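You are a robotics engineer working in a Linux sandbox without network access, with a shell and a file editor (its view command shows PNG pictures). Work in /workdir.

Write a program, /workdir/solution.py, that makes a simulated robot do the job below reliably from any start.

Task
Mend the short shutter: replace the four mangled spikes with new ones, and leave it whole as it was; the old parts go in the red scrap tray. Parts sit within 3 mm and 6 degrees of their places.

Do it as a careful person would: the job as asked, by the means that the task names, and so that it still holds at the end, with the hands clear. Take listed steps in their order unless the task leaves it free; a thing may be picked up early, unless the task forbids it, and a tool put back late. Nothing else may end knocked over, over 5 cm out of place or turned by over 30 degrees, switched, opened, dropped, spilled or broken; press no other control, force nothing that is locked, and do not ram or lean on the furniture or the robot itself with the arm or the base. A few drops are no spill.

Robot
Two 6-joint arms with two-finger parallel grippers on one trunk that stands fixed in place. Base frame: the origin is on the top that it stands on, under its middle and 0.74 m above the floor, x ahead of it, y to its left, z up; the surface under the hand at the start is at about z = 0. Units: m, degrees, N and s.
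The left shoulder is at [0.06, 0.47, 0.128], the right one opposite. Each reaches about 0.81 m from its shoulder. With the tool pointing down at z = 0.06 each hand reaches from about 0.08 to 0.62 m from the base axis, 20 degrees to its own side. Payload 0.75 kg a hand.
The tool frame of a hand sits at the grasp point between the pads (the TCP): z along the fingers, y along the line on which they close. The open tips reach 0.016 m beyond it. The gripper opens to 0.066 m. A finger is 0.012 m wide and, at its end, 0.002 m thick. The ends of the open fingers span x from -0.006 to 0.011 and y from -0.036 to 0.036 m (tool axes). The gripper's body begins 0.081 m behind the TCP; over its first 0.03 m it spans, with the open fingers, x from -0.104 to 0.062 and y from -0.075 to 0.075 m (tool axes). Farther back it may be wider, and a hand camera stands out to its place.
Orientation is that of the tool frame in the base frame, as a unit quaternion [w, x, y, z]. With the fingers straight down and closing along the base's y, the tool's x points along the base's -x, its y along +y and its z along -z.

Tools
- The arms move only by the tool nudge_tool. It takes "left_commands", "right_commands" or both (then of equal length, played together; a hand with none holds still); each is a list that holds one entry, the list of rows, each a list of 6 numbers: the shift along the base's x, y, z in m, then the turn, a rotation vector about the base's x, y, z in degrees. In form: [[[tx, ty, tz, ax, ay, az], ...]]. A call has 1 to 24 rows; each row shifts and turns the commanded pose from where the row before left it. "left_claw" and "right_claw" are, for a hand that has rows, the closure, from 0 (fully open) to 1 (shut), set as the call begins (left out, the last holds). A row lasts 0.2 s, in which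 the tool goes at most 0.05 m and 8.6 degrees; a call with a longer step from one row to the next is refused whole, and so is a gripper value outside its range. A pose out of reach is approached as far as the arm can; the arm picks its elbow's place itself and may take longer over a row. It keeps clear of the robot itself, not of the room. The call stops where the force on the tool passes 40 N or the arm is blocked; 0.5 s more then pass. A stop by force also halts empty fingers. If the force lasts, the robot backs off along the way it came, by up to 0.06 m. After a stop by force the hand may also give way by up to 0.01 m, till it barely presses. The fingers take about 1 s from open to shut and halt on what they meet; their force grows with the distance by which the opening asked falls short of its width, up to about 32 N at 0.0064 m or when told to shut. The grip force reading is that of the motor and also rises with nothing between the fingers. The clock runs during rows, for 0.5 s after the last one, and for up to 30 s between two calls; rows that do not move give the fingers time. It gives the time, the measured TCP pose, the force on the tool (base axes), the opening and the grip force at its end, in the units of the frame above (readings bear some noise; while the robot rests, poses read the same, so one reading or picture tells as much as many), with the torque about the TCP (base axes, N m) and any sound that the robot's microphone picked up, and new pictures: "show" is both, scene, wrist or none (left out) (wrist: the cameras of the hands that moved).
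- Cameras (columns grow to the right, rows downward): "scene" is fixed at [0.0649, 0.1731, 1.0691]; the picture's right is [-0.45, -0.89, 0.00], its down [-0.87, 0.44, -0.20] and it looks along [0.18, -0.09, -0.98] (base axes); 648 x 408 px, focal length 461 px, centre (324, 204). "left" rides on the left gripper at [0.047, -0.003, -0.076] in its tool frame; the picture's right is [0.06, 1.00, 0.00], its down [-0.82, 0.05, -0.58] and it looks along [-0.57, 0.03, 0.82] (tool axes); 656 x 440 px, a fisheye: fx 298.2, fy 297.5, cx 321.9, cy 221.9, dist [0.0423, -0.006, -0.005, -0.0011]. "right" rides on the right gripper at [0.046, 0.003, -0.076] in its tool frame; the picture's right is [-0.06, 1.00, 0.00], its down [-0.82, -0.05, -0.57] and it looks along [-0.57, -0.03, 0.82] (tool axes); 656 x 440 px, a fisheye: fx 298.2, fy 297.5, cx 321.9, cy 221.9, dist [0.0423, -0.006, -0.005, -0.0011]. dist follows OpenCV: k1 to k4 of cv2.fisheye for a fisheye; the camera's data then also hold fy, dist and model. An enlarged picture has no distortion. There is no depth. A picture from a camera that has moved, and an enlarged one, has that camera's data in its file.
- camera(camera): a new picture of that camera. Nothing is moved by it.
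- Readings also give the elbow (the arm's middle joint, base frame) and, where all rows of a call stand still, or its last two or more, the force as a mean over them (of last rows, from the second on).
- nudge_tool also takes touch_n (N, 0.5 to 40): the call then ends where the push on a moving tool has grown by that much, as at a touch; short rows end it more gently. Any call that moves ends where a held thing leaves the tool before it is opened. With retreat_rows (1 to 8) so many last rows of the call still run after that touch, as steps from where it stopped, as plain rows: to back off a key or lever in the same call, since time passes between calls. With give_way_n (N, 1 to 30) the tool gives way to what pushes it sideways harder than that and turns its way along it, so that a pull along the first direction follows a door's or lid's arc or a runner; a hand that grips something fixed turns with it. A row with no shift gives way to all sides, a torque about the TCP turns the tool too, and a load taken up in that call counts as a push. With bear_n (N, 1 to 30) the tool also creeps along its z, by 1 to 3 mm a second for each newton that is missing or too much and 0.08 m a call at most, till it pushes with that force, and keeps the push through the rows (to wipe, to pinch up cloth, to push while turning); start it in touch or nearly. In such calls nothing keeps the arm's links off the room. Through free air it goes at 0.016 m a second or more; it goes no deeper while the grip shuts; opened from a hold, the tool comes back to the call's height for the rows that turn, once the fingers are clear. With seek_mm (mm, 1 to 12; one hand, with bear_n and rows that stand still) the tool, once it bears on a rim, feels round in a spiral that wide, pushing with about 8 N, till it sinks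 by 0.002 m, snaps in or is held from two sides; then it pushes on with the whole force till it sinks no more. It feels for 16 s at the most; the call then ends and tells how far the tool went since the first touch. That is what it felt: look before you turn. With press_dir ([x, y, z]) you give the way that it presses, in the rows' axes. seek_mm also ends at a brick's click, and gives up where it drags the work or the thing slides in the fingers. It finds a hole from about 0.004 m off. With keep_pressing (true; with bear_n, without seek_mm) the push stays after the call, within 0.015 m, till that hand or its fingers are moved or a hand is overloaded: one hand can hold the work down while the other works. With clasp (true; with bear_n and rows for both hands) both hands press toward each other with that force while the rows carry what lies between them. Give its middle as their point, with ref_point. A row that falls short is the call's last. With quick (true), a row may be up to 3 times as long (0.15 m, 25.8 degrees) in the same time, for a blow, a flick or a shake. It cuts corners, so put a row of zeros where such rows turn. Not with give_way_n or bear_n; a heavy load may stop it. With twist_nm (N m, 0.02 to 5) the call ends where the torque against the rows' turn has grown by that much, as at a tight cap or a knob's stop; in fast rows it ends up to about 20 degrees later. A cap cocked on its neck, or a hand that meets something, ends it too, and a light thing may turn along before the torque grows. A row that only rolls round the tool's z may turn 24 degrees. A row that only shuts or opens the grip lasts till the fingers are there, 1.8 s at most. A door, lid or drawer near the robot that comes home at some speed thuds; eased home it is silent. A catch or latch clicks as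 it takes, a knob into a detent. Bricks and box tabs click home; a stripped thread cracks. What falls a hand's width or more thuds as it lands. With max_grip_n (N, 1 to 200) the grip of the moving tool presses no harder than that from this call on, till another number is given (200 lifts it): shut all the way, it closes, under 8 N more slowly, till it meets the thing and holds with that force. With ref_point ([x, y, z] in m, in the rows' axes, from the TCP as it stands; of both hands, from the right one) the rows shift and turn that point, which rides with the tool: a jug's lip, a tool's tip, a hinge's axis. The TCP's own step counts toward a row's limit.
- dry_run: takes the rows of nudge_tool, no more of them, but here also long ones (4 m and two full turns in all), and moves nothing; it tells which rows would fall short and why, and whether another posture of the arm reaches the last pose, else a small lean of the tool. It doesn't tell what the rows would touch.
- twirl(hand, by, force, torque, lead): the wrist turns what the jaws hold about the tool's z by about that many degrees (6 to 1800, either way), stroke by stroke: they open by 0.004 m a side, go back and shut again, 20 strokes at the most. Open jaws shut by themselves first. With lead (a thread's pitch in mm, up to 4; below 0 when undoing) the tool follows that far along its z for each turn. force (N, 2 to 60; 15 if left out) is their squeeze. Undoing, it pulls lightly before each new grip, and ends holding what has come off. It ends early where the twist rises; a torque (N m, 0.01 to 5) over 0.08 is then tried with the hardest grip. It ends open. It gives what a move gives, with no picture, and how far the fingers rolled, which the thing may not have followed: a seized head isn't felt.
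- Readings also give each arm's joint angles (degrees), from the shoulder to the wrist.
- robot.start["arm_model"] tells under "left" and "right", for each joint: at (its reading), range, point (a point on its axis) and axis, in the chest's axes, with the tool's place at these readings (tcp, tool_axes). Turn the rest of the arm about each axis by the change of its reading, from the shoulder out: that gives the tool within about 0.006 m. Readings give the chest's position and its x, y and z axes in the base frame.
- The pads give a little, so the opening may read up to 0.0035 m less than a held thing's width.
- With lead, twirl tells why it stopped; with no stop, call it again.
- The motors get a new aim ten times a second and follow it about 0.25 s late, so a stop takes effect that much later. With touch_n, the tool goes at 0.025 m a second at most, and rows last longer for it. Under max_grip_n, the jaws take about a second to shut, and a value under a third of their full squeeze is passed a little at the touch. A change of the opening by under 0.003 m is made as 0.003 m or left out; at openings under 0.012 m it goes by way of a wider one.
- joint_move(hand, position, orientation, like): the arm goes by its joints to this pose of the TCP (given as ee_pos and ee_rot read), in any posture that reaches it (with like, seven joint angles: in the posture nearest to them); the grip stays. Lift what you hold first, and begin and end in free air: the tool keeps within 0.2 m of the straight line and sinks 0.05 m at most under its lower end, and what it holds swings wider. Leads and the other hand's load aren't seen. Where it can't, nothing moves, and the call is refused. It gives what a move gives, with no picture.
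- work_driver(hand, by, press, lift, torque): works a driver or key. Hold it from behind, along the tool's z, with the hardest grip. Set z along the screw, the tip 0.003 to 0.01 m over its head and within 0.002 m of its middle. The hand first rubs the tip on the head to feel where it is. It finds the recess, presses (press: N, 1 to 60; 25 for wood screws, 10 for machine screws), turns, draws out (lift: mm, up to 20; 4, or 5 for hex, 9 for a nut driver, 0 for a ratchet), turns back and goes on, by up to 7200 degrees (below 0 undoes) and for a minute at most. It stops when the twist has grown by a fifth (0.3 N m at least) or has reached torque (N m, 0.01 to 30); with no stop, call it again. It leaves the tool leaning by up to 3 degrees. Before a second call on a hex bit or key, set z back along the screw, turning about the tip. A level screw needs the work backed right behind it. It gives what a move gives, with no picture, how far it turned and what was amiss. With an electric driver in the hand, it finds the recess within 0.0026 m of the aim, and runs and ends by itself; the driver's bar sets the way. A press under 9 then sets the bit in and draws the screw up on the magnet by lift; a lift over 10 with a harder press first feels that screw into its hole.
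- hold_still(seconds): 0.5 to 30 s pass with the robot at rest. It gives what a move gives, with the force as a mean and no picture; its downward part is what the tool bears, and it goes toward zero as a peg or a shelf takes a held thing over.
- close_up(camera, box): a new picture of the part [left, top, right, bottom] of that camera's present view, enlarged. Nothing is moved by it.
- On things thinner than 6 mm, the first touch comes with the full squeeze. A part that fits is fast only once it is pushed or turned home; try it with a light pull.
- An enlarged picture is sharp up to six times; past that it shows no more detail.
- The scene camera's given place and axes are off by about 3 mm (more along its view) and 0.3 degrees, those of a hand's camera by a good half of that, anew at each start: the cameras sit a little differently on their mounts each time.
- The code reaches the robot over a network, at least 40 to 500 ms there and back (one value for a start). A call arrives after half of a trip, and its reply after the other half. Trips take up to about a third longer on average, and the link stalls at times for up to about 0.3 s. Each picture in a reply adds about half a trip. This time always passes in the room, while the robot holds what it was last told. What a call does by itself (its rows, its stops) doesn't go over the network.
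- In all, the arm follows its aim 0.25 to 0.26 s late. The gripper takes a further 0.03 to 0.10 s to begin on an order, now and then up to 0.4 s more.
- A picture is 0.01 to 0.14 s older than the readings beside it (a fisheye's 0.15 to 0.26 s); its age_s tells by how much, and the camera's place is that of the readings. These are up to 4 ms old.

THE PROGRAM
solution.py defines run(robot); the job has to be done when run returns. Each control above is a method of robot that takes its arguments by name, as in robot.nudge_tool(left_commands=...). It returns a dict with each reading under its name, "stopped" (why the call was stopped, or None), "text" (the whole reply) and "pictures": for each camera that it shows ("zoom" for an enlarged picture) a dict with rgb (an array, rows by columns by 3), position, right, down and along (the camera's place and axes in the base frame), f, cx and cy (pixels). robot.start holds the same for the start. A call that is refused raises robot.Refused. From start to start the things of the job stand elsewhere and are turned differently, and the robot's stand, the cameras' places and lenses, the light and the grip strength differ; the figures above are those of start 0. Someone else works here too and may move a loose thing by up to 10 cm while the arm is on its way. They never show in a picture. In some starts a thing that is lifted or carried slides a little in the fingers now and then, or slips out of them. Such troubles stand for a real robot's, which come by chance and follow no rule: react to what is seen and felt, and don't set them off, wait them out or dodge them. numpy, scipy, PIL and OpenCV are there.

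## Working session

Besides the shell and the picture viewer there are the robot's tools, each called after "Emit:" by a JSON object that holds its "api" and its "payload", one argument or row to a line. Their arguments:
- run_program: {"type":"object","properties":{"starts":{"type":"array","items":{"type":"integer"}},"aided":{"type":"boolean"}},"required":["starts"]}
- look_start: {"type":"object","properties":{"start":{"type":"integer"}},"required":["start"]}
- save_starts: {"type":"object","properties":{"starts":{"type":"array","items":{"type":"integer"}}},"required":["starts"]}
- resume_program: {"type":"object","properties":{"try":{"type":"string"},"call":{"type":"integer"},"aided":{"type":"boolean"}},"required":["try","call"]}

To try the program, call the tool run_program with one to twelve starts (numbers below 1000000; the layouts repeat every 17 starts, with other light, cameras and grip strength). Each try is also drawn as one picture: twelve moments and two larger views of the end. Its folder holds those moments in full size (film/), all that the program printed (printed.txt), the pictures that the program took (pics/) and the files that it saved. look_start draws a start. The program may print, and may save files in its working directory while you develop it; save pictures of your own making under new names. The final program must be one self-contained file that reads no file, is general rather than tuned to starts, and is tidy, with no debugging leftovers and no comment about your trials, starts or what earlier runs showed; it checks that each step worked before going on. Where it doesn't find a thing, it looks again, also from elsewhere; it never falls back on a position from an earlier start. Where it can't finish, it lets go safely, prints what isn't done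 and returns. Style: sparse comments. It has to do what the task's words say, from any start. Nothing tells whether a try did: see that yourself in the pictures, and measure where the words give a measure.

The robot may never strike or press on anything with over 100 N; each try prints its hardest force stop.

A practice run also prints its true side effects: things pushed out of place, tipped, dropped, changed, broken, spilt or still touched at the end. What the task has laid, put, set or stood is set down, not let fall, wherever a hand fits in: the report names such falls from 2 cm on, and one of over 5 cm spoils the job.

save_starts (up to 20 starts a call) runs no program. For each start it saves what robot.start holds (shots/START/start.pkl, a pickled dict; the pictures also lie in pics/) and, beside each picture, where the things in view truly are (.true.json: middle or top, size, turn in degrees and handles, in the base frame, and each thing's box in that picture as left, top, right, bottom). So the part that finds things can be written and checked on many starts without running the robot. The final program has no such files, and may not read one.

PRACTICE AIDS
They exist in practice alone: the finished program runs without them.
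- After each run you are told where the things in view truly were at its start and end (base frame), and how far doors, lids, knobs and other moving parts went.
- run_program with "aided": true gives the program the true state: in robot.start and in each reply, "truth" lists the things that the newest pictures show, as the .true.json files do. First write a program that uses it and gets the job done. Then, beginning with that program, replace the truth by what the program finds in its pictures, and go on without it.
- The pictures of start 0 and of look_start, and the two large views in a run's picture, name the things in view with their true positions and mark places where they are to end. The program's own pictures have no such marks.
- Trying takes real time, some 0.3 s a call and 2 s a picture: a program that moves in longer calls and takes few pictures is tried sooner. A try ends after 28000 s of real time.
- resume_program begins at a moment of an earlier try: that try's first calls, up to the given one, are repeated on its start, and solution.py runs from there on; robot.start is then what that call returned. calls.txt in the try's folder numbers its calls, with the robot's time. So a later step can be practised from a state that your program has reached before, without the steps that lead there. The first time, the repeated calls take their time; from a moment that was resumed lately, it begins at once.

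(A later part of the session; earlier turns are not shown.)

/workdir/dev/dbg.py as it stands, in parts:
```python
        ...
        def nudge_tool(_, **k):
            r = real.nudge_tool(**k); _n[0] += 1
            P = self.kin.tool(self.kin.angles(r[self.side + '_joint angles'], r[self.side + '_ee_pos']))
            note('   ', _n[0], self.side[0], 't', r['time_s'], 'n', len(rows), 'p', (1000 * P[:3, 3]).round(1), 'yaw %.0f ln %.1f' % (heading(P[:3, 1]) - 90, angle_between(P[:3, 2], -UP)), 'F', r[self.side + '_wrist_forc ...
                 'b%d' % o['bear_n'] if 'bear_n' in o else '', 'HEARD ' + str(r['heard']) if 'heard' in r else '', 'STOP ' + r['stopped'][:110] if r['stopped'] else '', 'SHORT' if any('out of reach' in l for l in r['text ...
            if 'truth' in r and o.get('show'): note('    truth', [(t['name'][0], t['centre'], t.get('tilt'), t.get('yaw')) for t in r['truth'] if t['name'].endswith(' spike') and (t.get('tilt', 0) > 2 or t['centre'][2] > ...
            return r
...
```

Emit:
{"api": "run_program", "payload": {
  "starts": [924290,315555,397088,253830,301924,249157,950425,162187,359677]
}}

```text
start 924290: the program ran to its end; ended at 519 s after 298 calls; force stops 0; side effects: none; picture: runs/031_start924290/film.png
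truly, at the start (base frame, m): short shutter middle [0.348, 0.1, 0.067], turned -90.0 degrees; blue spike middle [0.252, 0.382, 0.045], turned -94.0 degrees; blue spike middle [0.301, 0.378, 0.045], turned -94.0 degrees; blue spike middle [0.353, 0.374, 0.045], turned -94.0 degrees; blue spike middle [0.407, 0.37, 0.045], turned -94.0 degrees; mangled spike middle [0.258, 0.24, 0.046], turned -90.0 degrees; mangled spike middle [0.438, 0.24, 0.046], turned -90.0 degrees; mangled spike middle [0.258, -0.04, 0.046], turned -90.0 degrees; mangled spike middle [0.438, -0.04, 0.046], turned -90.0 degrees; spike tray top [0.325, -0.214, 0.004], turned -78.0 degrees; tank cover middle [0.433, -0.425, 0.02], turned -90.0 degrees; thumb nut middle [0.288, -0.452, 0.008], turned -90.0 degrees; thumb nut middle [0.288, -0.51, 0.008], turned -90.0 degrees; thumb nut middle [0.288, -0.394, 0.008], turned -90.0 degrees; paint tank middle [0.328, -0.645, 0.071], turned -90.0 degrees; thumb nut middle [0.288, -0.336, 0.008], turned -90.0 degrees
truly, at the end (base frame, m): short shutter middle [0.348, 0.1, 0.067], turned -90.0 degrees; blue spike middle [0.438, 0.24, 0.046], turned -172.0 degrees; blue spike middle [0.258, 0.24, 0.046], turned -124.0 degrees; blue spike middle [0.438, -0.04, 0.046], turned -99.0 degrees; blue spike middle [0.258, -0.04, 0.046], turned 171.0 degrees; mangled spike middle [0.323, -0.197, 0.011], turned 100.0 degrees; mangled spike middle [0.306, -0.18, 0.011], turned -69.0 degrees; mangled spike middle [0.325, -0.23, 0.011], turned -97.0 degrees; mangled spike middle [0.334, -0.255, 0.011], turned 104.0 degrees; spike tray top [0.326, -0.214, 0.004], turned -78.0 degrees; thumb nut middle [0.288, -0.51, 0.008], turned -90.0 degrees; paint tank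 middle [0.328, -0.645, 0.071], turned -90.0 degrees; thumb nut middle [0.288, -0.452, 0.008], turned -90.0 degrees; thumb nut middle [0.288, -0.394, 0.008], turned -90.0 degrees; flat brown box inner wall middle [0.303, 0.546, 0.002], turned to -0.0 degrees (shut 90.0, open 0.0); flat brown box wall top middle [0.303, 0.575, 0.002], turned to -0.0 degrees (shut 90.0, open 0.0)
truly, parts that move: flat brown box inner wall turns from 90 (shut) to 0 (open) degrees: -0 at the start, -0 to -0 on the way, -0 at the end; flat brown box wall top turns from 90 (shut) to 0 (open) degrees: -0 at the start, -0 to -0 on the way, -0 at the end; flat brown box front wall turns from 90 (shut) to 0 (open) degrees: -0 at the start, -0 to -0 on the way, -0 at the end; flat brown box left front ear turns from 90 (shut) to 0 (open) degrees: -0 at the start, -0 to -0 on the way, -0 at the end; flat brown box right front ear turns from 90 (shut) to 0 (open) degrees: -0 at the start, -0 to -0 on the way, -0 at the end

start 315555: the program ran to its end; ended at 503 s after 304 calls; force stops 0; side effects: none; picture: runs/031_start315555/film.png
truly, at the start (base frame, m): short shutter middle [0.348, 0.15, 0.067], turned -90.0 degrees; blue spike middle [0.248, 0.493, 0.045], turned -112.0 degrees; blue spike middle [0.294, 0.475, 0.045], turned -112.0 degrees; blue spike middle [0.343, 0.456, 0.045], turned -112.0 degrees; blue spike middle [0.393, 0.436, 0.045], turned -112.0 degrees; mangled spike middle [0.258, 0.29, 0.046], turned -90.0 degrees; mangled spike middle [0.438, 0.29, 0.046], turned -90.0 degrees; mangled spike middle [0.258, 0.01, 0.046], turned -90.0 degrees; mangled spike middle [0.438, 0.01, 0.046], turned -90.0 degrees; spike tray top [0.41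, -0.157, 0.004], turned -91.0 degrees; paint tank middle [0.328, -0.595, 0.071], turned -90.0 degrees; thumb nut middle [0.288, -0.46, 0.008], turned -90.0 degrees; tank cover middle [0.433, -0.375, 0.02], turned -90.0 degrees; thumb nut middle [0.288, -0.402, 0.008], turned -90.0 degrees; thumb nut middle [0.288, -0.344, 0.008], turned -90.0 degrees; thumb nut middle [0.288, -0.286, 0.008], turned -90.0 degrees
truly, at the end (base frame, m): short shutter middle [0.348, 0.15, 0.067], turned -90.0 degrees; blue spike middle [0.438, 0.29, 0.046], turned -68.0 degrees; blue spike middle [0.258, 0.29, 0.046], turned -134.0 degrees; blue spike middle [0.438, 0.01, 0.046], turned -146.0 degrees; blue spike middle [0.258, 0.01, 0.046], turned -143.0 degrees; mangled spike middle [0.411, -0.136, 0.011], turned 93.0 degrees; mangled spike middle [0.414, -0.19, 0.011], turned 88.0 degrees; mangled spike middle [0.414, -0.159, 0.011], turned -96.0 degrees; mangled spike middle [0.411, -0.162, 0.018], turned -130.0 degrees; spike tray top [0.413, -0.157, 0.004], turned -91.0 degrees; paint tank middle [0.328, -0.595, 0.071], turned -90.0 degrees; drilled block middle [0.319, 0.466, 0.02], turned -111.0 degrees; thumb nut middle [0.288, -0.46, 0.008], turned -90.0 degrees; thumb nut middle [0.288, -0.402, 0.008], turned -90.0 degrees; flat brown box inner wall middle [0.303, 0.596, 0.002], turned to -0.0 degrees (shut 90.0, open 0.0); flat brown box wall top middle [0.303, 0.625, 0.002], turned to -0.0 degrees (shut 90.0, open 0.0)
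truly, parts that move: flat brown box inner wall turns from 90 (shut) to 0 (open) degrees: -0 at the start, -0 to -0 on the way, -0 at the end; flat brown box wall top turns from 90 (shut) to 0 (open) degrees: -0 at the start, -0 to -0 on the way, -0 at the end; flat brown box front wall turns from 90 (shut) to 0 (open) degrees: -0 at the start, -0 to -0 on the way, -0 at the end; flat brown box left front ear turns from 90 (shut) to 0 (open) degrees: -0 at the start, -0 to -0 on the way, -0 at the end; flat brown box right front ear turns from 90 (shut) to 0 (open) degrees: -0 at the start, -0 to -0 on the way, -0 at the end

start 397088: the program ran to its end; ended at 518 s after 302 calls; force stops 0; side effects: none; picture: runs/031_start397088/film.png
truly, at the start (base frame, m): short shutter middle [0.298, 0.15, 0.067], turned -90.0 degrees; blue spike middle [0.208, 0.439, 0.045], turned -65.0 degrees; blue spike middle [0.253, 0.459, 0.045], turned -65.0 degrees; blue spike middle [0.3, 0.481, 0.045], turned -65.0 degrees; blue spike middle [0.349, 0.504, 0.045], turned -65.0 degrees; mangled spike middle [0.208, 0.29, 0.046], turned -90.0 degrees; mangled spike middle [0.388, 0.29, 0.046], turned -90.0 degrees; mangled spike middle [0.208, 0.01, 0.046], turned -90.0 degrees; mangled spike middle [0.388, 0.01, 0.046], turned -90.0 degrees; spike tray top [0.326, -0.176, 0.004], turned -99.0 degrees; tank cover middle [0.383, -0.375, 0.02], turned -90.0 degrees; paint tank middle [0.278, -0.595, 0.071], turned -90.0 degrees; thumb nut middle [0.238, -0.46, 0.008], turned -90.0 degrees; leaflet middle [0.592, -0.595, 0.133], turned -90.0 degrees; thumb nut middle [0.238, -0.402, 0.008], turned -90.0 degrees; thumb nut middle [0.238, -0.344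, 0.008], turned -90.0 degrees
truly, at the end (base frame, m): short shutter middle [0.298, 0.151, 0.067], turned -90.0 degrees; blue spike middle [0.388, 0.29, 0.046], turned -13.0 degrees; blue spike middle [0.208, 0.29, 0.046], turned -109.0 degrees; blue spike middle [0.388, 0.01, 0.046], turned -178.0 degrees; blue spike middle [0.208, 0.01, 0.046], turned -144.0 degrees; mangled spike middle [0.317, -0.222, 0.011], turned -98.0 degrees; mangled spike middle [0.32, -0.203, 0.011], turned 82.0 degrees; mangled spike middle [0.321, -0.187, 0.011], turned -116.0 degrees; mangled spike middle [0.325, -0.169, 0.011], turned -105.0 degrees; spike tray top [0.327, -0.176, 0.004], turned -99.0 degrees; paint tank middle [0.278, -0.595, 0.071], turned -90.0 degrees; drilled block middle [0.284, 0.471, 0.02], turned -66.0 degrees; thumb nut middle [0.238, -0.46, 0.008], turned -90.0 degrees; thumb nut middle [0.238, -0.402, 0.008], turned -90.0 degrees; flat brown box inner wall middle [0.253, 0.596, 0.002], turned to -0.0 degrees (shut 90.0, open 0.0); flat brown box wall top middle [0.253, 0.625, 0.002], turned to -0.0 degrees (shut 90.0, open 0.0)
truly, parts that move: flat brown box inner wall turns from 90 (shut) to 0 (open) degrees: -0 at the start, -0 to -0 on the way, -0 at the end; flat brown box wall top turns from 90 (shut) to 0 (open) degrees: -0 at the start, -0 to -0 on the way, -0 at the end; flat brown box front wall turns from 90 (shut) to 0 (open) degrees: -0 at the start, -0 to -0 on the way, -0 at the end; flat brown box right front ear turns from 90 (shut) to 0 (open) degrees: -0 at the start, -0 to -0 on the way, -0 at the end; flat brown box left front ear turns from 90 (shut) to 0 (open) degrees: -0 at the start, -0 to -0 on the way, -0 at the end

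start 253830: the program ran to its end; ended at 554 s after 306 calls; force stops 0; side effects: none; picture: runs/031_start253830/film.png
truly, at the start (base frame, m): short shutter middle [0.348, 0.1, 0.067], turned -90.0 degrees; blue spike middle [0.257, 0.407, 0.045], turned -103.0 degrees; blue spike middle [0.306, 0.396, 0.045], turned -103.0 degrees; blue spike middle [0.356, 0.384, 0.045], turned -103.0 degrees; blue spike middle [0.409, 0.371, 0.045], turned -103.0 degrees; mangled spike middle [0.258, 0.24, 0.046], turned -90.0 degrees; mangled spike middle [0.438, 0.24, 0.046], turned -90.0 degrees; mangled spike middle [0.258, -0.04, 0.046], turned -90.0 degrees; mangled spike middle [0.438, -0.04, 0.046], turned -90.0 degrees; spike tray top [0.269, -0.203, 0.004], turned -84.0 degrees; tank cover middle [0.433, -0.425, 0.02], turned -90.0 degrees; thumb nut middle [0.288, -0.452, 0.008], turned -90.0 degrees; thumb nut middle [0.288, -0.51, 0.008], turned -90.0 degrees; thumb nut middle [0.288, -0.394, 0.008], turned -90.0 degrees; paint tank middle [0.328, -0.645, 0.071], turned -90.0 degrees; thumb nut middle [0.288, -0.336, 0.008], turned -90.0 degrees
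truly, at the end (base frame, m): short shutter middle [0.348, 0.1, 0.067], turned -90.0 degrees; blue spike middle [0.438, 0.24, 0.046], turned -32.0 degrees; blue spike middle [0.258, 0.24, 0.046], turned -107.0 degrees; blue spike middle [0.438, -0.04, 0.046], turned -161.0 degrees; blue spike middle [0.258, -0.04, 0.046], turned -130.0 degrees; mangled spike middle [0.27, -0.165, 0.011], turned 95.0 degrees; mangled spike middle [0.273, -0.235, 0.011], turned 110.0 degrees; mangled spike middle [0.27, -0.222, 0.011], turned 111.0 degrees; mangled spike middle [0.269, -0.2, 0.011], turned -90.0 degrees; spike tray top [0.27, -0.203, 0.004], turned -84.0 degrees; paint tank middle [0.328, -0.645, 0.071], turned -90.0 degrees; thumb nut middle [0.288, -0.51, 0.008], turned -90.0 degrees; thumb nut middle [0.288, -0.452, 0.008], turned -90.0 degrees; flat brown box inner wall middle [0.303, 0.546, 0.002], turned to -0.0 degrees (shut 90.0, open 0.0); drilled block middle [0.338, 0.391, 0.02], turned -105.0 degrees; thumb nut middle [0.288, -0.394, 0.008], turned -90.0 degrees
truly, parts that move: flat brown box inner wall turns from 90 (shut) to 0 (open) degrees: -0 at the start, -0 to -0 on the way, -0 at the end; flat brown box wall top turns from 90 (shut) to 0 (open) degrees: -0 at the start, -0 to -0 on the way, -0 at the end; flat brown box front wall turns from 90 (shut) to 0 (open) degrees: -0 at the start, -0 to -0 on the way, -0 at the end; flat brown box left front ear turns from 90 (shut) to 0 (open) degrees: -0 at the start, -0 to -0 on the way, -0 at the end; flat brown box right front ear turns from 90 (shut) to 0 (open) degrees: -0 at the start, -0 to -0 on the way, -0 at the end

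start 301924: the program ran to its end; ended at 624 s after 343 calls; force stops 0; side effects: none; picture: runs/031_start301924/film.png
truly, at the start (base frame, m): short shutter middle [0.348, 0.0, 0.067], turned -90.0 degrees; blue spike middle [0.187, 0.33, 0.045], turned -88.0 degrees; blue spike middle [0.236, 0.331, 0.045], turned -88.0 degrees; blue spike middle [0.288, 0.333, 0.045], turned -88.0 degrees; blue spike middle [0.343, 0.334, 0.045], turned -88.0 degrees; mangled spike middle [0.258, 0.14, 0.046], turned -90.0 degrees; mangled spike middle [0.438, 0.14, 0.046], turned -90.0 degrees; mangled spike middle [0.258, -0.14, 0.046], turned -90.0 degrees; mangled spike middle [0.438, -0.14, 0.046], turned -90.0 degrees; spike tray top [0.296, -0.314, 0.004], turned -94.0 degrees; drilled block middle [0.264, 0.332, 0.02], turned -88.0 degrees; leaflet middle [0.602, -0.045, 0.133], turned -90.0 degrees; flat brown box inner wall middle [0.303, 0.446, 0.002], turned to -0.0 degrees (shut 90.0, open 0.0); red scrap tray middle [0.296, -0.314, 0.014], turned -94.0 degrees; flat brown box wall top middle [0.303, 0.475, 0.002], turned to -0.0 degrees (shut 90.0, open 0.0); flat brown box front wall middle [0.303, 0.505, 0.002], turned to -0.0 degrees (shut 90.0, open 0.0)
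truly, at the end (base frame, m): short shutter middle [0.348, 0.0, 0.067], turned -90.0 degrees; blue spike middle [0.438, 0.14, 0.046], turned -157.0 degrees; blue spike middle [0.258, 0.14, 0.046], turned -76.0 degrees; blue spike middle [0.258, -0.14, 0.046], turned -176.0 degrees; blue spike middle [0.438, -0.14, 0.046], turned -143.0 degrees; mangled spike middle [0.292, -0.353, 0.011], turned -105.0 degrees; mangled spike middle [0.296, -0.338, 0.011], turned 97.0 degrees; mangled spike middle [0.304, -0.303, 0.011], turned -108.0 degrees; mangled spike middle [0.299, -0.319, 0.011], turned -122.0 degrees; spike tray top [0.297, -0.315, 0.004], turned -94.0 degrees; thumb nut middle [0.288, -0.494, 0.008], turned -90.0 degrees; thumb nut middle [0.288, -0.552, 0.008], turned -90.0 degrees; thumb nut middle [0.288, -0.436, 0.008], turned -90.0 degrees; thumb nut middle [0.288, -0.61, 0.008], turned -90.0 degrees; tank cover middle [0.433, -0.525, 0.02], turned -90.0 degrees; drilled block middle [0.264, 0.328, 0.02], turned -89.0 degrees
truly, parts that move: flat brown box inner wall turns from 90 (shut) to 0 (open) degrees: -0 at the start, -0 to -0 on the way, -0 at the end; flat brown box wall top turns from 90 (shut) to 0 (open) degrees: -0 at the start, -0 to -0 on the way, -0 at the end; flat brown box front wall turns from 90 (shut) to 0 (open) degrees: -0 at the start, -0 to -0 on the way, -0 at the end; flat brown box left front ear turns from 90 (shut) to 0 (open) degrees: -0 at the start, -0 to -0 on the way, -0 at the end; flat brown box right front ear turns from 90 (shut) to 0 (open) degrees: -0 at the start, -0 to -0 on the way, -0 at the end; flat brown box left side turns from 90 (shut) to 0 (open) degrees: -0 at the start, -0 to -0 on the way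, -0 at the end; flat brown box right side turns from 90 (shut) to 0 (open) degrees: -0 at the start, -0 to -0 on the way, -0 at the end; flat brown box back wall turns from 90 (shut) to 0 (open) degrees: -0 at the start, -0 to -0 on the way, -0 at the end

start 249157: the program ran to its end; ended at 514 s after 298 calls; force stops 0; side effects: none; picture: runs/031_start249157/film.png
truly, at the start (base frame, m): short shutter middle [0.348, 0.1, 0.067], turned -90.0 degrees; blue spike middle [0.28, 0.373, 0.045], turned -82.0 degrees; blue spike middle [0.329, 0.38, 0.045], turned -82.0 degrees; blue spike middle [0.38, 0.387, 0.045], turned -82.0 degrees; blue spike middle [0.434, 0.394, 0.045], turned -82.0 degrees; mangled spike middle [0.258, 0.24, 0.046], turned -90.0 degrees; mangled spike middle [0.438, 0.24, 0.046], turned -90.0 degrees; mangled spike middle [0.258, -0.04, 0.046], turned -90.0 degrees; mangled spike middle [0.438, -0.04, 0.046], turned -90.0 degrees; spike tray top [0.412, -0.212, 0.004], turned -87.0 degrees; tank cover middle [0.433, -0.425, 0.02], turned -90.0 degrees; thumb nut middle [0.288, -0.452, 0.008], turned -90.0 degrees; thumb nut middle [0.288, -0.51, 0.008], turned -90.0 degrees; thumb nut middle [0.288, -0.394, 0.008], turned -90.0 degrees; paint tank middle [0.328, -0.645, 0.071], turned -90.0 degrees; thumb nut middle [0.288, -0.336, 0.008], turned -90.0 degrees
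truly, at the end (base frame, m): short shutter middle [0.348, 0.1, 0.067], turned -90.0 degrees; blue spike middle [0.438, 0.24, 0.046], turned -117.0 degrees; blue spike middle [0.258, 0.24, 0.046], turned -111.0 degrees; blue spike middle [0.438, -0.04, 0.046], turned -150.0 degrees; blue spike middle [0.258, -0.04, 0.046], turned 165.0 degrees; mangled spike middle [0.412, -0.181, 0.011], turned 95.0 degrees; mangled spike middle [0.428, -0.231, 0.011], turned 85.0 degrees; mangled spike middle [0.413, -0.213, 0.011], turned -119.0 degrees; mangled spike middle [0.412, -0.239, 0.011], turned -93.0 degrees; spike tray top [0.413, -0.212, 0.004], turned -87.0 degrees; paint tank middle [0.328, -0.645, 0.071], turned -90.0 degrees; thumb nut middle [0.288, -0.51, 0.008], turned -90.0 degrees; thumb nut middle [0.288, -0.452, 0.008], turned -90.0 degrees; flat brown box inner wall middle [0.303, 0.546, 0.002], turned to -0.0 degrees (shut 90.0, open 0.0); drilled block middle [0.357, 0.381, 0.02], turned -82.0 degrees; flat brown box wall top middle [0.303, 0.575, 0.002], turned to -0.0 degrees (shut 90.0, open 0.0)
truly, parts that move: flat brown box inner wall turns from 90 (shut) to 0 (open) degrees: -0 at the start, -0 to -0 on the way, -0 at the end; flat brown box wall top turns from 90 (shut) to 0 (open) degrees: -0 at the start, -0 to -0 on the way, -0 at the end; flat brown box front wall turns from 90 (shut) to 0 (open) degrees: -0 at the start, -0 to -0 on the way, -0 at the end; flat brown box left front ear turns from 90 (shut) to 0 (open) degrees: -0 at the start, -0 to -0 on the way, -0 at the end; flat brown box right front ear turns from 90 (shut) to 0 (open) degrees: -0 at the start, -0 to -0 on the way, -0 at the end

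start 950425: the program ran to its end; ended at 522 s after 302 calls; force stops 0; side effects: none; picture: runs/031_start950425/film.png
truly, at the start (base frame, m): short shutter middle [0.348, 0.1, 0.067], turned -90.0 degrees; blue spike middle [0.23, 0.418, 0.045], turned -107.0 degrees; blue spike middle [0.277, 0.403, 0.045], turned -107.0 degrees; blue spike middle [0.327, 0.388, 0.045], turned -107.0 degrees; blue spike middle [0.379, 0.372, 0.045], turned -107.0 degrees; mangled spike middle [0.258, 0.24, 0.046], turned -90.0 degrees; mangled spike middle [0.438, 0.24, 0.046], turned -90.0 degrees; mangled spike middle [0.258, -0.04, 0.046], turned -90.0 degrees; mangled spike middle [0.438, -0.04, 0.046], turned -90.0 degrees; spike tray top [0.437, -0.243, 0.004], turned -85.0 degrees; tank cover middle [0.433, -0.425, 0.02], turned -90.0 degrees; thumb nut middle [0.288, -0.452, 0.008], turned -90.0 degrees; thumb nut middle [0.288, -0.51, 0.008], turned -90.0 degrees; thumb nut middle [0.288, -0.394, 0.008], turned -90.0 degrees; paint tank middle [0.328, -0.645, 0.071], turned -90.0 degrees; thumb nut middle [0.288, -0.336, 0.008], turned -90.0 degrees
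truly, at the end (base frame, m): short shutter middle [0.348, 0.1, 0.067], turned -90.0 degrees; blue spike middle [0.438, 0.24, 0.046], turned -44.0 degrees; blue spike middle [0.258, 0.24, 0.046], turned -115.0 degrees; blue spike middle [0.438, -0.04, 0.046], turned -101.0 degrees; blue spike middle [0.258, -0.04, 0.046], turned -174.0 degrees; mangled spike middle [0.441, -0.265, 0.011], turned 98.0 degrees; mangled spike middle [0.437, -0.217, 0.011], turned 106.0 degrees; mangled spike middle [0.436, -0.241, 0.011], turned -112.0 degrees; mangled spike middle [0.435, -0.247, 0.02], turned -124.0 degrees; spike tray top [0.438, -0.243, 0.004], turned -85.0 degrees; paint tank middle [0.328, -0.645, 0.071], turned -90.0 degrees; thumb nut middle [0.288, -0.51, 0.008], turned -90.0 degrees; thumb nut middle [0.288, -0.452, 0.008], turned -90.0 degrees; drilled block middle [0.306, 0.399, 0.02], turned -108.0 degrees; flat brown box inner wall middle [0.303, 0.546, 0.002], turned to -0.0 degrees (shut 90.0, open 0.0); flat brown box wall top middle [0.303, 0.575, 0.002], turned to -0.0 degrees (shut 90.0, open 0.0)
truly, parts that move: flat brown box inner wall turns from 90 (shut) to 0 (open) degrees: -0 at the start, -0 to -0 on the way, -0 at the end; flat brown box wall top turns from 90 (shut) to 0 (open) degrees: -0 at the start, -0 to -0 on the way, -0 at the end; flat brown box front wall turns from 90 (shut) to 0 (open) degrees: -0 at the start, -0 to -0 on the way, -0 at the end; flat brown box left front ear turns from 90 (shut) to 0 (open) degrees: -0 at the start, -0 to -0 on the way, -0 at the end; flat brown box right front ear turns from 90 (shut) to 0 (open) degrees: -0 at the start, -0 to -0 on the way, -0 at the end

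start 162187: the program ran to its end; ended at 534 s after 301 calls; force stops 0; side effects: none; picture: runs/031_start162187/film.png
truly, at the start (base frame, m): short shutter middle [0.348, 0.1, 0.067], turned -90.0 degrees; blue spike middle [0.256, 0.423, 0.045], turned -105.0 degrees; blue spike middle [0.304, 0.411, 0.045], turned -105.0 degrees; blue spike middle [0.354, 0.398, 0.045], turned -105.0 degrees; blue spike middle [0.407, 0.384, 0.045], turned -105.0 degrees; mangled spike middle [0.258, 0.24, 0.046], turned -90.0 degrees; mangled spike middle [0.438, 0.24, 0.046], turned -90.0 degrees; mangled spike middle [0.258, -0.04, 0.046], turned -90.0 degrees; mangled spike middle [0.438, -0.04, 0.046], turned -90.0 degrees; spike tray top [0.336, -0.221, 0.004], turned -90.0 degrees; tank cover middle [0.433, -0.425, 0.02], turned -90.0 degrees; thumb nut middle [0.288, -0.452, 0.008], turned -90.0 degrees; thumb nut middle [0.288, -0.51, 0.008], turned -90.0 degrees; thumb nut middle [0.288, -0.394, 0.008], turned -90.0 degrees; paint tank middle [0.328, -0.645, 0.071], turned -90.0 degrees; thumb nut middle [0.288, -0.336, 0.008], turned -90.0 degrees
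truly, at the end (base frame, m): short shutter middle [0.348, 0.1, 0.067], turned -90.0 degrees; blue spike middle [0.438, 0.24, 0.046], turned -78.0 degrees; blue spike middle [0.258, 0.24, 0.046], turned -141.0 degrees; blue spike middle [0.438, -0.04, 0.046], turned -179.0 degrees; blue spike middle [0.258, -0.04, 0.046], turned -146.0 degrees; mangled spike middle [0.336, -0.196, 0.011], turned 86.0 degrees; mangled spike middle [0.331, -0.258, 0.011], turned -96.0 degrees; mangled spike middle [0.338, -0.224, 0.011], turned -93.0 degrees; mangled spike middle [0.328, -0.232, 0.017], turned 90.0 degrees; spike tray top [0.337, -0.22, 0.004], turned -90.0 degrees; paint tank middle [0.328, -0.645, 0.071], turned -90.0 degrees; thumb nut middle [0.288, -0.51, 0.008], turned -90.0 degrees; thumb nut middle [0.288, -0.452, 0.008], turned -90.0 degrees; drilled block middle [0.336, 0.403, 0.02], turned -105.0 degrees; flat brown box inner wall middle [0.303, 0.546, 0.002], turned to -0.0 degrees (shut 90.0, open 0.0); thumb nut middle [0.288, -0.394, 0.008], turned -90.0 degrees
truly, parts that move: flat brown box inner wall turns from 90 (shut) to 0 (open) degrees: -0 at the start, -0 to -0 on the way, -0 at the end; flat brown box wall top turns from 90 (shut) to 0 (open) degrees: -0 at the start, -0 to -0 on the way, -0 at the end; flat brown box front wall turns from 90 (shut) to 0 (open) degrees: -0 at the start, -0 to -0 on the way, -0 at the end; flat brown box left front ear turns from 90 (shut) to 0 (open) degrees: -0 at the start, -0 to -0 on the way, -0 at the end; flat brown box right front ear turns from 90 (shut) to 0 (open) degrees: -0 at the start, -0 to -0 on the way, -0 at the end

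start 359677: the program ran to its end; ended at 565 s after 302 calls; force stops 1, the hardest at 40 N; side effects: none; picture: runs/031_start359677/film.png
truly, at the start (base frame, m): short shutter middle [0.348, 0.1, 0.067], turned -90.0 degrees; blue spike middle [0.373, 0.398, 0.045], turned -65.0 degrees; blue spike middle [0.418, 0.419, 0.045], turned -65.0 degrees; blue spike middle [0.465, 0.44, 0.045], turned -65.0 degrees; blue spike middle [0.515, 0.463, 0.045], turned -65.0 degrees; mangled spike middle [0.258, 0.24, 0.046], turned -90.0 degrees; mangled spike middle [0.438, 0.24, 0.046], turned -90.0 degrees; mangled spike middle [0.258, -0.04, 0.046], turned -90.0 degrees; mangled spike middle [0.438, -0.04, 0.046], turned -90.0 degrees; spike tray top [0.448, -0.245, 0.004], turned -86.0 degrees; red scrap tray middle [0.448, -0.245, 0.014], turned -86.0 degrees; drilled block middle [0.443, 0.43, 0.02], turned -65.0 degrees; leaflet middle [0.632, 0.107, 0.133], turned -94.0 degrees; thumb nut middle [0.288, -0.336, 0.008], turned -90.0 degrees; flat brown box inner wall middle [0.303, 0.546, 0.002], turned to -0.0 degrees (shut 90.0, open 0.0); flat brown box wall top middle [0.303, 0.575, 0.002], turned to -0.0 degrees (shut 90.0, open 0.0)
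truly, at the end (base frame, m): short shutter middle [0.348, 0.1, 0.067], turned -90.0 degrees; blue spike middle [0.438, 0.24, 0.046], turned -85.0 degrees; blue spike middle [0.438, -0.04, 0.046], turned -147.0 degrees; blue spike middle [0.258, -0.04, 0.046], turned -118.0 degrees; mangled spike middle [0.453, -0.267, 0.011], turned 98.0 degrees; mangled spike middle [0.463, -0.245, 0.023], turned -12.0 degrees; mangled spike middle [0.452, -0.241, 0.011], turned -101.0 degrees; mangled spike middle [0.449, -0.245, 0.02], turned -122.0 degrees; spike tray top [0.449, -0.245, 0.004], turned -86.0 degrees; thumb nut middle [0.288, -0.51, 0.008], turned -90.0 degrees; paint tank middle [0.328, -0.645, 0.071], turned -90.0 degrees; thumb nut middle [0.288, -0.452, 0.008], turned -90.0 degrees; flat brown box inner wall middle [0.303, 0.546, 0.002], turned to -0.0 degrees (shut 90.0, open 0.0); flat brown box wall top middle [0.303, 0.575, 0.002], turned to -0.0 degrees (shut 90.0, open 0.0); thumb nut middle [0.288, -0.394, 0.008], turned -90.0 degrees; flat brown box front wall middle [0.303, 0.605, 0.002], turned to -0.0 degrees (shut 90.0, open 0.0)
truly, parts that move: flat brown box inner wall turns from 90 (shut) to 0 (open) degrees: -0 at the start, -0 to -0 on the way, -0 at the end; flat brown box wall top turns from 90 (shut) to 0 (open) degrees: -0 at the start, -0 to -0 on the way, -0 at the end; flat brown box front wall turns from 90 (shut) to 0 (open) degrees: -0 at the start, -0 to -0 on the way, -0 at the end; flat brown box left front ear turns from 90 (shut) to 0 (open) degrees: -0 at the start, -0 to -0 on the way, -0 at the end; flat brown box right front ear turns from 90 (shut) to 0 (open) degrees: -0 at the start, -0 to -0 on the way, -0 at the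 end; flat brown box right side turns from 90 (shut) to 0 (open) degrees: -0 at the start, -0 to -0 on the way, -0 at the end
```

```bash
cd /workdir; md5sum solution.py; d=runs/031_start359677; ls $d $d/film; echo "--printed"; cat $d/printed.txt; echo "--calls"; wc -l $d/calls.txt; grep -n -i -E "stop|snap|thud" $d/calls.txt | cut -c1-260; tail -45 $d/calls.txt | cut -c1-200; for x in runs/031_*; do echo $x $(wc -c < $x/printed.txt); done
```

```text
e73afdc5e13ef3521f37f5eab9be330e  solution.py
runs/031_start359677:
calls.txt
film
film.png
pics
printed.txt
solution.py

runs/031_start359677/film:
00_0s.png
01_21s.png
02_58s.png
03_82s.png
04_105s.png
05_132s.png
06_183s.png
07_233s.png
08_288s.png
09_358s.png
10_472s.png
11_565s.png
--printed
--calls
302 runs/031_start359677/calls.txt
258 497.8 s nudge_tool
259 500.8 s nudge_tool
260 501.8 s nudge_tool
261 502.2 s close_up
262 504.1 s nudge_tool
263 505.7 s nudge_tool
264 507.0 s nudge_tool
265 508.4 s nudge_tool
266 509.7 s nudge_tool
267 511.2 s nudge_tool
268 513.8 s nudge_tool
269 514.7 s nudge_tool
270 515.2 s close_up
271 516.6 s nudge_tool
272 517.7 s nudge_tool
273 518.8 s nudge_tool
274 520.2 s nudge_tool
275 522.1 s nudge_tool
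276 523.7 s nudge_tool
277 525.2 s nudge_tool
278 526.4 s nudge_tool
279 528.0 s nudge_tool
280 529.1 s nudge_tool
281 531.5 s nudge_tool
282 532.5 s nudge_tool
283 532.9 s close_up
284 534.4 s nudge_tool
285 535.5 s nudge_tool
286 536.9 s nudge_tool
287 539.0 s nudge_tool
288 540.7 s nudge_tool
289 542.1 s nudge_tool
290 544.7 s nudge_tool
291 545.6 s nudge_tool
292 546.0 s close_up
293 547.5 s nudge_tool
294 548.5 s nudge_tool
295 549.6 s nudge_tool
296 551.8 s nudge_tool
297 553.9 s nudge_tool
298 556.1 s nudge_tool
299 557.8 s nudge_tool
300 559.1 s nudge_tool
301 560.8 s nudge_tool
302 564.4 s nudge_tool
runs/031_start162187 0
runs/031_start249157 0
runs/031_start253830 0
runs/031_start301924 0
runs/031_start315555 0
runs/031_start359677 0
runs/031_start397088 0
runs/031_start924290 0
runs/031_start950425 0
```

View /workdir/runs/031_start359677/film.png

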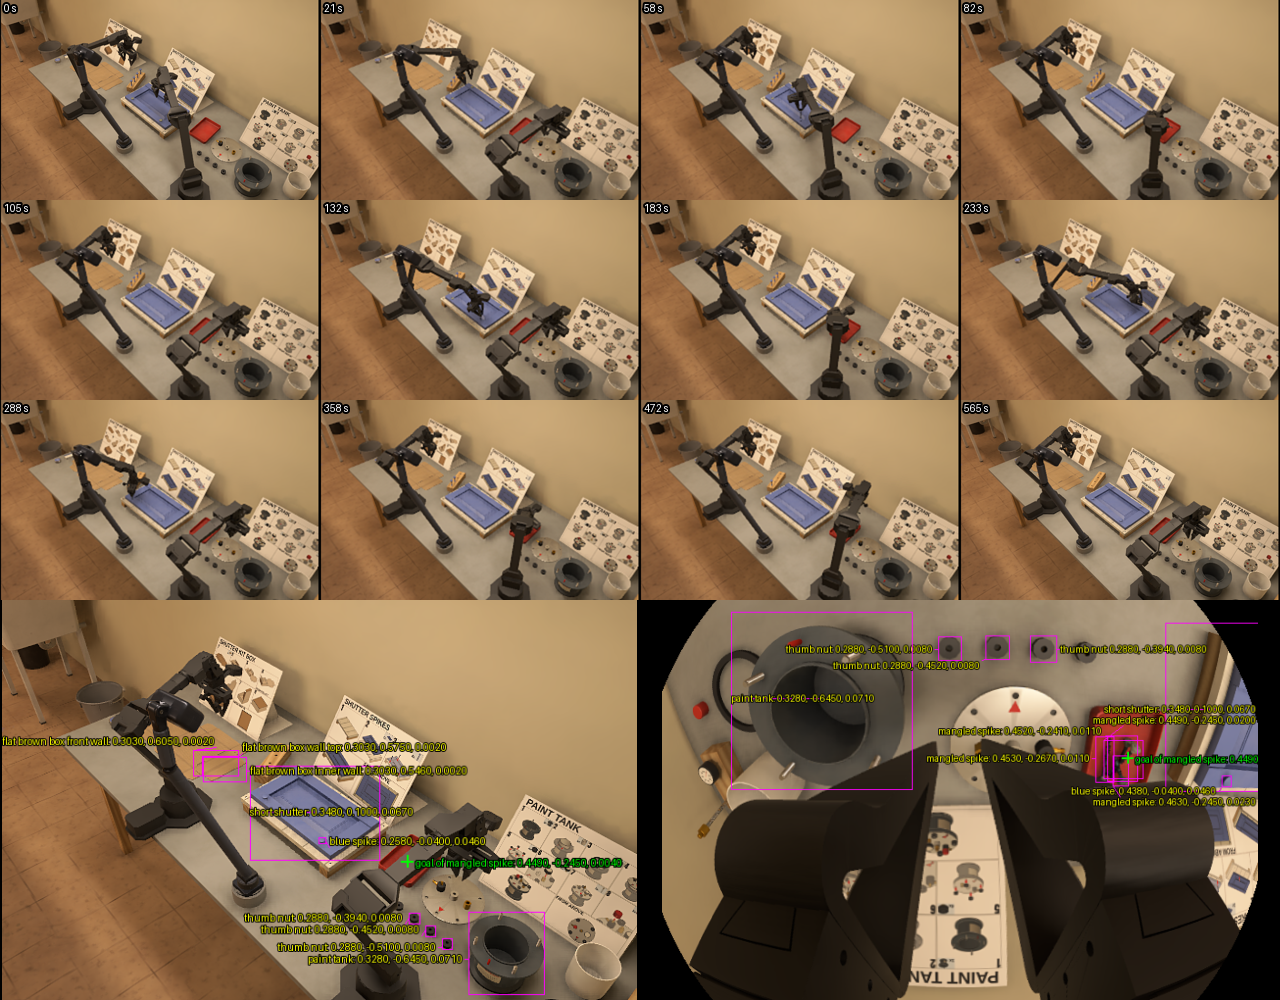

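```bash
cd /workdir; d=runs/031_start359677; ls $d/pics | grep png | tail -30 | tr '\n' ' '; python3 - <<'E'
import cv2
im = cv2.imread('/workdir/runs/031_start359677/film/11_565s.png'); print(im.shape)
h, w = im.shape[:2]
c = im[int(h*0.36):int(h*0.72), int(w*0.34):int(w*0.68)]
cv2.imwrite('/workdir/pics/end359677.png', cv2.resize(c, None, fx=5, fy=5, interpolation=cv2.INTER_CUBIC))
E
```

```text
171_left.png 172_zoom.png 193_right.png 194_zoom.png 198_right.png 199_zoom.png 211_right.png 213_right.png 220_right.png 224_left.png 225_zoom.png 234_left.png 235_zoom.png 249_left.png 250_zoom.png 271_right.png 272_zoom.png 275_right.png 276_zoom.png 289_right.png 291_right.png 297_right.png 302_left.png 303_zoom.png 311_left.png 312_zoom.png 325_left.png 326_zoom.png 334_left.png 335_zoom.png (400, 640, 3)
```

View /workdir/pics/end359677.png

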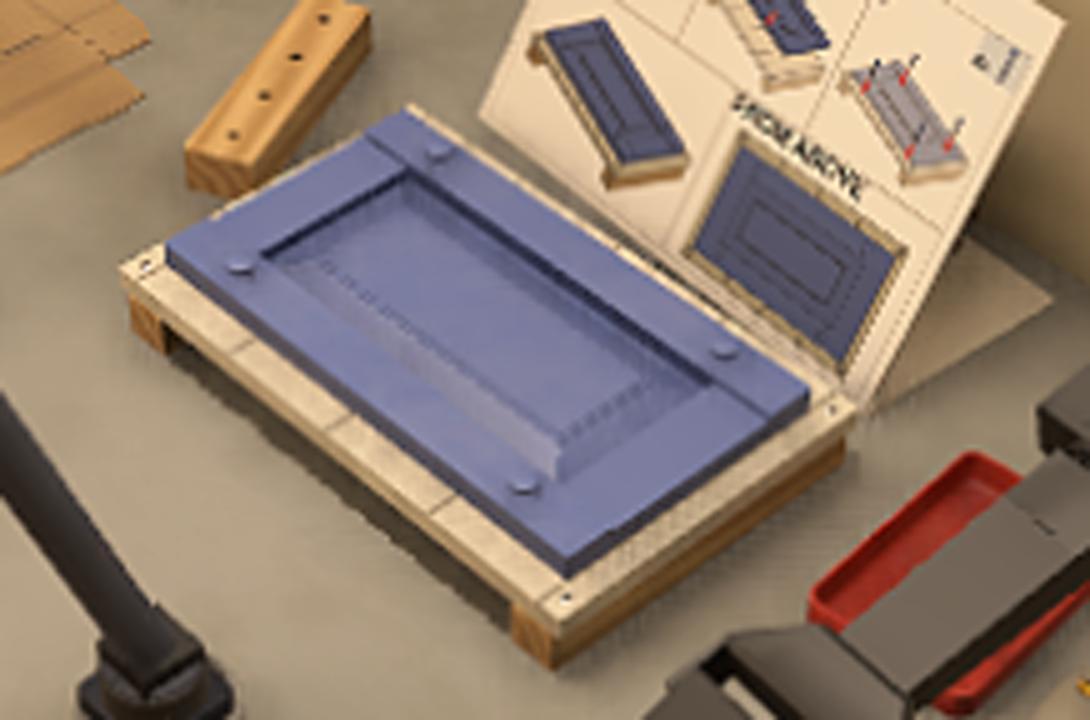

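```bash
cd /workdir; cp solution.py dev/final.py; cat > solution.py <<'E'
def run(robot):
    print(robot.start['stopped'], '| heard:', robot.start.get('heard'), '|', robot.start['left_ee_pos'], robot.start['left_wrist_force'])
    robot.nudge_tool(left_commands=[[[0, 0, 0.03, 0, 0, 0]] * 3], left_claw=0.0)
    r = robot.nudge_tool(left_commands=[[[-0.03, 0, 0, 0, 0, 0]] * 5], show='wrist')
    print([(t['name'], t['centre'], t.get('tilt')) for t in r['truth'] if t['name'].endswith(' spike')])
E
```

```text
(no output)
```

Emit:
{"api": "resume_program", "payload": {
  "try": "031_start359677",
  "call": 299,
  "aided": true
}}

```text
start 359677: the program ran to its end; ended at 561 s after 2 calls; force stops 1, the hardest at 40 N; side effects: none; picture: runs/032_start359677/film.png
truly, at the start (base frame, m): short shutter middle [0.348, 0.1, 0.067], turned -90.0 degrees; blue spike middle [0.373, 0.398, 0.045], turned -65.0 degrees; blue spike middle [0.418, 0.419, 0.045], turned -65.0 degrees; blue spike middle [0.465, 0.44, 0.045], turned -65.0 degrees; blue spike middle [0.515, 0.463, 0.045], turned -65.0 degrees; mangled spike middle [0.258, 0.24, 0.046], turned -90.0 degrees; mangled spike middle [0.438, 0.24, 0.046], turned -90.0 degrees; mangled spike middle [0.258, -0.04, 0.046], turned -90.0 degrees; mangled spike middle [0.438, -0.04, 0.046], turned -90.0 degrees; spike tray top [0.448, -0.245, 0.004], turned -86.0 degrees; red scrap tray middle [0.448, -0.245, 0.014], turned -86.0 degrees; drilled block middle [0.443, 0.43, 0.02], turned -65.0 degrees; leaflet middle [0.632, 0.107, 0.133], turned -94.0 degrees; thumb nut middle [0.288, -0.336, 0.008], turned -90.0 degrees; flat brown box inner wall middle [0.303, 0.546, 0.002], turned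 to -0.0 degrees (shut 90.0, open 0.0); flat brown box wall top middle [0.303, 0.575, 0.002], turned to -0.0 degrees (shut 90.0, open 0.0)
truly, at the end (base frame, m): short shutter middle [0.348, 0.1, 0.067], turned -90.0 degrees; blue spike middle [0.438, 0.24, 0.046], turned -85.0 degrees; blue spike middle [0.258, 0.24, 0.046], turned -127.0 degrees; blue spike middle [0.438, -0.04, 0.046], turned -147.0 degrees; blue spike middle [0.258, -0.04, 0.046], turned -118.0 degrees; mangled spike middle [0.453, -0.267, 0.011], turned 98.0 degrees; mangled spike middle [0.463, -0.245, 0.023], turned -12.0 degrees; mangled spike middle [0.452, -0.241, 0.011], turned -101.0 degrees; mangled spike middle [0.449, -0.245, 0.02], turned -122.0 degrees; spike tray top [0.449, -0.245, 0.004], turned -86.0 degrees; thumb nut middle [0.288, -0.51, 0.008], turned -90.0 degrees; paint tank middle [0.328, -0.645, 0.071], turned -90.0 degrees; thumb nut middle [0.288, -0.452, 0.008], turned -90.0 degrees; thumb nut middle [0.288, -0.394, 0.008], turned -90.0 degrees; drilled block middle [0.446, 0.429, 0.02], turned -66.0 degrees; thumb nut middle [0.288, -0.336, 0.008], turned -90.0 degrees
truly, parts that move: flat brown box inner wall turns from 90 (shut) to 0 (open) degrees: -0 at the start, -0 to -0 on the way, -0 at the end; flat brown box wall top turns from 90 (shut) to 0 (open) degrees: -0 at the start, -0 to -0 on the way, -0 at the end; flat brown box front wall turns from 90 (shut) to 0 (open) degrees: -0 at the start, -0 to -0 on the way, -0 at the end; flat brown box left front ear turns from 90 (shut) to 0 (open) degrees: -0 at the start, -0 to -0 on the way, -0 at the end; flat brown box right front ear turns from 90 (shut) to 0 (open) degrees: -0 at the start, -0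 to -0 on the way, -0 at the end
None | heard: None | [0.4385, 0.2398, 0.122] [-4.5, 3.2, -5.9]
[('blue spike', [0.438, 0.24, 0.046], 0), ('blue spike', [0.258, 0.24, 0.046], 0), ('blue spike', [0.438, -0.04, 0.046], 0), ('blue spike', [0.258, -0.04, 0.046], 0), ('mangled spike', [0.453, -0.267, 0.011], 85), ('mangled spike', [0.452, -0.241, 0.011], 85), ('mangled spike', [0.449, -0.245, 0.02], 70)]
```

```bash
cd /workdir; cp dev/final.py solution.py; md5sum solution.py; d=$(ls -d runs/032_* | tail -1); cat $d/printed.txt
```

```text
e73afdc5e13ef3521f37f5eab9be330e  solution.py
None | heard: None | [0.4385, 0.2398, 0.122] [-4.5, 3.2, -5.9]
[('blue spike', [0.438, 0.24, 0.046], 0), ('blue spike', [0.258, 0.24, 0.046], 0), ('blue spike', [0.438, -0.04, 0.046], 0), ('blue spike', [0.258, -0.04, 0.046], 0), ('mangled spike', [0.453, -0.267, 0.011], 85), ('mangled spike', [0.452, -0.241, 0.011], 85), ('mangled spike', [0.449, -0.245, 0.02], 70)]
```

```bash
cd /workdir; awk '{printf "%s:%.1f%s ", $1, $2-p, ($4=="nudge_tool"?"":"["$4"]"); p=$2} END {print ""}' runs/031_start359677/calls.txt | fold -w 220; cat > solution.py <<'E'
def run(robot):
    s = robot.start
    print(s['stopped'], '| heard:', s.get('heard'), '|', s['left_ee_pos'], s['left_wrist_force'], s['right_ee_pos'], s['right_wrist_force'])
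E
```

```text
1:2.6 2:4.6 3:0.3[camera] 4:2.0 5:3.0 6:0.9 7:2.9 8:1.0 9:4.1 10:0.9 11:3.8 12:4.2 13:1.0 14:2.9 15:0.9 16:4.1 17:0.9 18:1.7 19:2.7 20:1.0 21:0.4[close_up] 22:1.3 23:1.4 24:0.9 25:1.6 26:1.3 27:3.2 28:2.5 29:4.5 30:0.2[c
amera] 31:3.5 32:1.0 33:2.5 34:1.0 35:6.3 36:1.7 37:1.0 38:1.7 39:0.9 40:5.6 41:2.3 42:1.6 43:1.5 44:5.5 45:0.9 46:3.5 47:1.3 48:3.0 49:0.9 50:0.5[close_up] 51:1.4 52:1.5 53:1.4 54:1.3 55:1.4 56:1.7 57:5.3 58:0.9 59:0.4[
close_up] 60:1.7 61:1.1 62:1.2 63:1.3 64:2.0 65:1.5 66:1.3 67:1.2 68:1.5 69:5.3 70:1.2 71:4.6 72:1.0 73:0.4[close_up] 74:1.3 75:1.1 76:1.2 77:1.5 78:1.5 79:3.2 80:2.7 81:2.7 82:1.0 83:6.2 84:1.4 85:0.9 86:1.7 87:1.4 88:5
.6 89:1.0 90:2.3 91:2.0 92:1.7 93:5.5 94:0.9 95:3.7 96:1.2 97:3.4 98:1.0 99:0.5[close_up] 100:1.8 101:1.7 102:1.5 103:1.4 104:1.3 105:1.6 106:4.6 107:0.9 108:0.4[close_up] 109:1.4 110:1.1 111:1.3 112:1.9 113:1.6 114:1.5 
115:1.2 116:1.5 117:5.5 118:1.1 119:4.6 120:0.9 121:0.4[close_up] 122:1.5 123:0.9 124:1.0 125:2.1 126:1.8 127:1.6 128:2.4 129:0.9 130:0.5[close_up] 131:1.5 132:0.9 133:1.2 134:2.1 135:2.1 136:1.8 137:4.9 138:0.9 139:3.5 
140:0.9 141:0.5[close_up] 142:1.5 143:1.3 144:1.2 145:1.5 146:1.3 147:3.2 148:2.4 149:3.6 150:1.3 151:1.0 152:5.6 153:0.9 154:2.5 155:1.1 156:1.6 157:1.3 158:4.5 159:4.9 160:1.0 161:0.4[close_up] 162:1.6 163:2.4 164:1.1 
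165:0.5[close_up] 166:1.5 167:1.5 168:1.2 169:0.9 170:1.2 171:0.9 172:2.7 173:1.4 174:2.3 175:3.8 176:0.9 177:5.0 178:0.9 179:2.3 180:2.1 181:2.0 182:1.5 183:4.7 184:0.9 185:3.7 186:1.1 187:3.0 188:0.9 189:0.5[close_up] 
190:1.7 191:1.6 192:1.3 193:1.3 194:1.4 195:1.6 196:3.2 197:0.9 198:0.4[close_up] 199:1.4 200:1.2 201:1.1 202:1.3 203:1.9 204:1.6 205:1.7 206:1.1 207:1.2 208:1.5 209:1.2 210:2.8 211:0.9 212:0.4[close_up] 213:1.4 214:1.2 
215:1.1 216:1.5 217:1.4 218:3.1 219:2.6 220:3.6 221:1.6 222:0.9 223:5.6 224:0.9 225:2.4 226:1.1 227:1.5 228:1.2 229:4.4 230:4.9 231:0.9 232:0.5[close_up] 233:1.6 234:2.5 235:0.9 236:0.4[close_up] 237:1.3 238:1.6 239:1.1 
240:1.0 241:1.1 242:0.9 243:2.8 244:1.3 245:1.3 246:3.0 247:3.6 248:0.9 249:4.4 250:1.0 251:2.2 252:2.2 253:1.5 254:1.6 255:4.0 256:1.0 257:6.0 258:1.1 259:3.0 260:1.0 261:0.4[close_up] 262:1.9 263:1.6 264:1.3 265:1.4 26
6:1.3 267:1.5 268:2.6 269:0.9 270:0.5[close_up] 271:1.4 272:1.1 273:1.1 274:1.4 275:1.9 276:1.6 277:1.5 278:1.2 279:1.6 280:1.1 281:2.4 282:1.0 283:0.4[close_up] 284:1.5 285:1.1 286:1.4 287:2.1 288:1.7 289:1.4 290:2.6 29
1:0.9 292:0.4[close_up] 293:1.5 294:1.0 295:1.1 296:2.2 297:2.1 298:2.2 299:1.7 300:1.3 301:1.7 302:3.6 
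```

Emit:
{"api": "resume_program", "payload": {
  "try": "031_start359677",
  "call": 298,
  "aided": true
}}

```text
start 359677: the program ran to its end; ended at 556 s after 0 calls; force stops 1, the hardest at 40 N; side effects: spike is still touched; picture: runs/033_start359677/film.png
truly, at the start (base frame, m): short shutter middle [0.348, 0.1, 0.067], turned -90.0 degrees; blue spike middle [0.373, 0.398, 0.045], turned -65.0 degrees; blue spike middle [0.418, 0.419, 0.045], turned -65.0 degrees; blue spike middle [0.465, 0.44, 0.045], turned -65.0 degrees; blue spike middle [0.515, 0.463, 0.045], turned -65.0 degrees; mangled spike middle [0.258, 0.24, 0.046], turned -90.0 degrees; mangled spike middle [0.438, 0.24, 0.046], turned -90.0 degrees; mangled spike middle [0.258, -0.04, 0.046], turned -90.0 degrees; mangled spike middle [0.438, -0.04, 0.046], turned -90.0 degrees; spike tray top [0.448, -0.245, 0.004], turned -86.0 degrees; red scrap tray middle [0.448, -0.245, 0.014], turned -86.0 degrees; drilled block middle [0.443, 0.43, 0.02], turned -65.0 degrees; leaflet middle [0.632, 0.107, 0.133], turned -94.0 degrees; thumb nut middle [0.288, -0.336, 0.008], turned -90.0 degrees; flat brown box inner wall middle [0.303, 0.546, 0.002], turned to -0.0 degrees (shut 90.0, open 0.0); flat brown box wall top middle [0.303, 0.575, 0.002], turned to -0.0 degrees (shut 90.0, open 0.0)
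truly, at the end (base frame, m): short shutter middle [0.348, 0.1, 0.067], turned -90.0 degrees; blue spike middle [0.438, 0.24, 0.046], turned -85.0 degrees; blue spike middle [0.258, 0.24, 0.046], turned -127.0 degrees; blue spike middle [0.438, -0.04, 0.046], turned -147.0 degrees; blue spike middle [0.258, -0.04, 0.046], turned -118.0 degrees; mangled spike middle [0.453, -0.267, 0.011], turned 98.0 degrees; mangled spike middle [0.463, -0.245, 0.023], turned -12.0 degrees; mangled spike middle [0.452, -0.241, 0.011], turned -101.0 degrees; mangled spike middle [0.449, -0.245, 0.02], turned -122.0 degrees; spike tray top [0.449, -0.245, 0.004], turned -86.0 degrees; drilled block middle [0.446, 0.429, 0.02], turned -66.0 degrees; leaflet middle [0.632, 0.107, 0.133], turned -94.0 degrees; thumb nut middle [0.288, -0.51, 0.008], turned -90.0 degrees; paint tank middle [0.328, -0.645, 0.071], turned -90.0 degrees; thumb nut middle [0.288, -0.452, 0.008], turned -90.0 degrees; thumb nut middle [0.288, -0.394, 0.008], turned -90.0 degrees
truly, parts that move: flat brown box inner wall turns from 90 (shut) to 0 (open) degrees: -0 at the start, -0 to -0 on the way, -0 at the end; flat brown box wall top turns from 90 (shut) to 0 (open) degrees: -0 at the start, -0 to -0 on the way, -0 at the end; flat brown box front wall turns from 90 (shut) to 0 (open) degrees: -0 at the start, -0 to -0 on the way, -0 at the end; flat brown box left front ear turns from 90 (shut) to 0 (open) degrees: -0 at the start, -0 to -0 on the way, -0 at the end; flat brown box right front ear turns from 90 (shut) to 0 (open) degrees: -0 at the start, -0 to -0 on the way, -0 at the end
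None | heard: snap | [0.4388, 0.24, 0.1047] [-0.8, 2.9, 28.8] [0.2935, -0.499, 0.2881] [0.4, -0.3, -0.2]
```

```bash
cd /workdir; cp solution.py dev/probe.py; cp dev/final.py solution.py; md5sum solution.py; d=$(ls -d runs/033_* | tail -1); cat $d/printed.txt
```

```text
e73afdc5e13ef3521f37f5eab9be330e  solution.py
None | heard: snap | [0.4388, 0.24, 0.1047] [-0.8, 2.9, 28.8] [0.2935, -0.499, 0.2881] [0.4, -0.3, -0.2]
```

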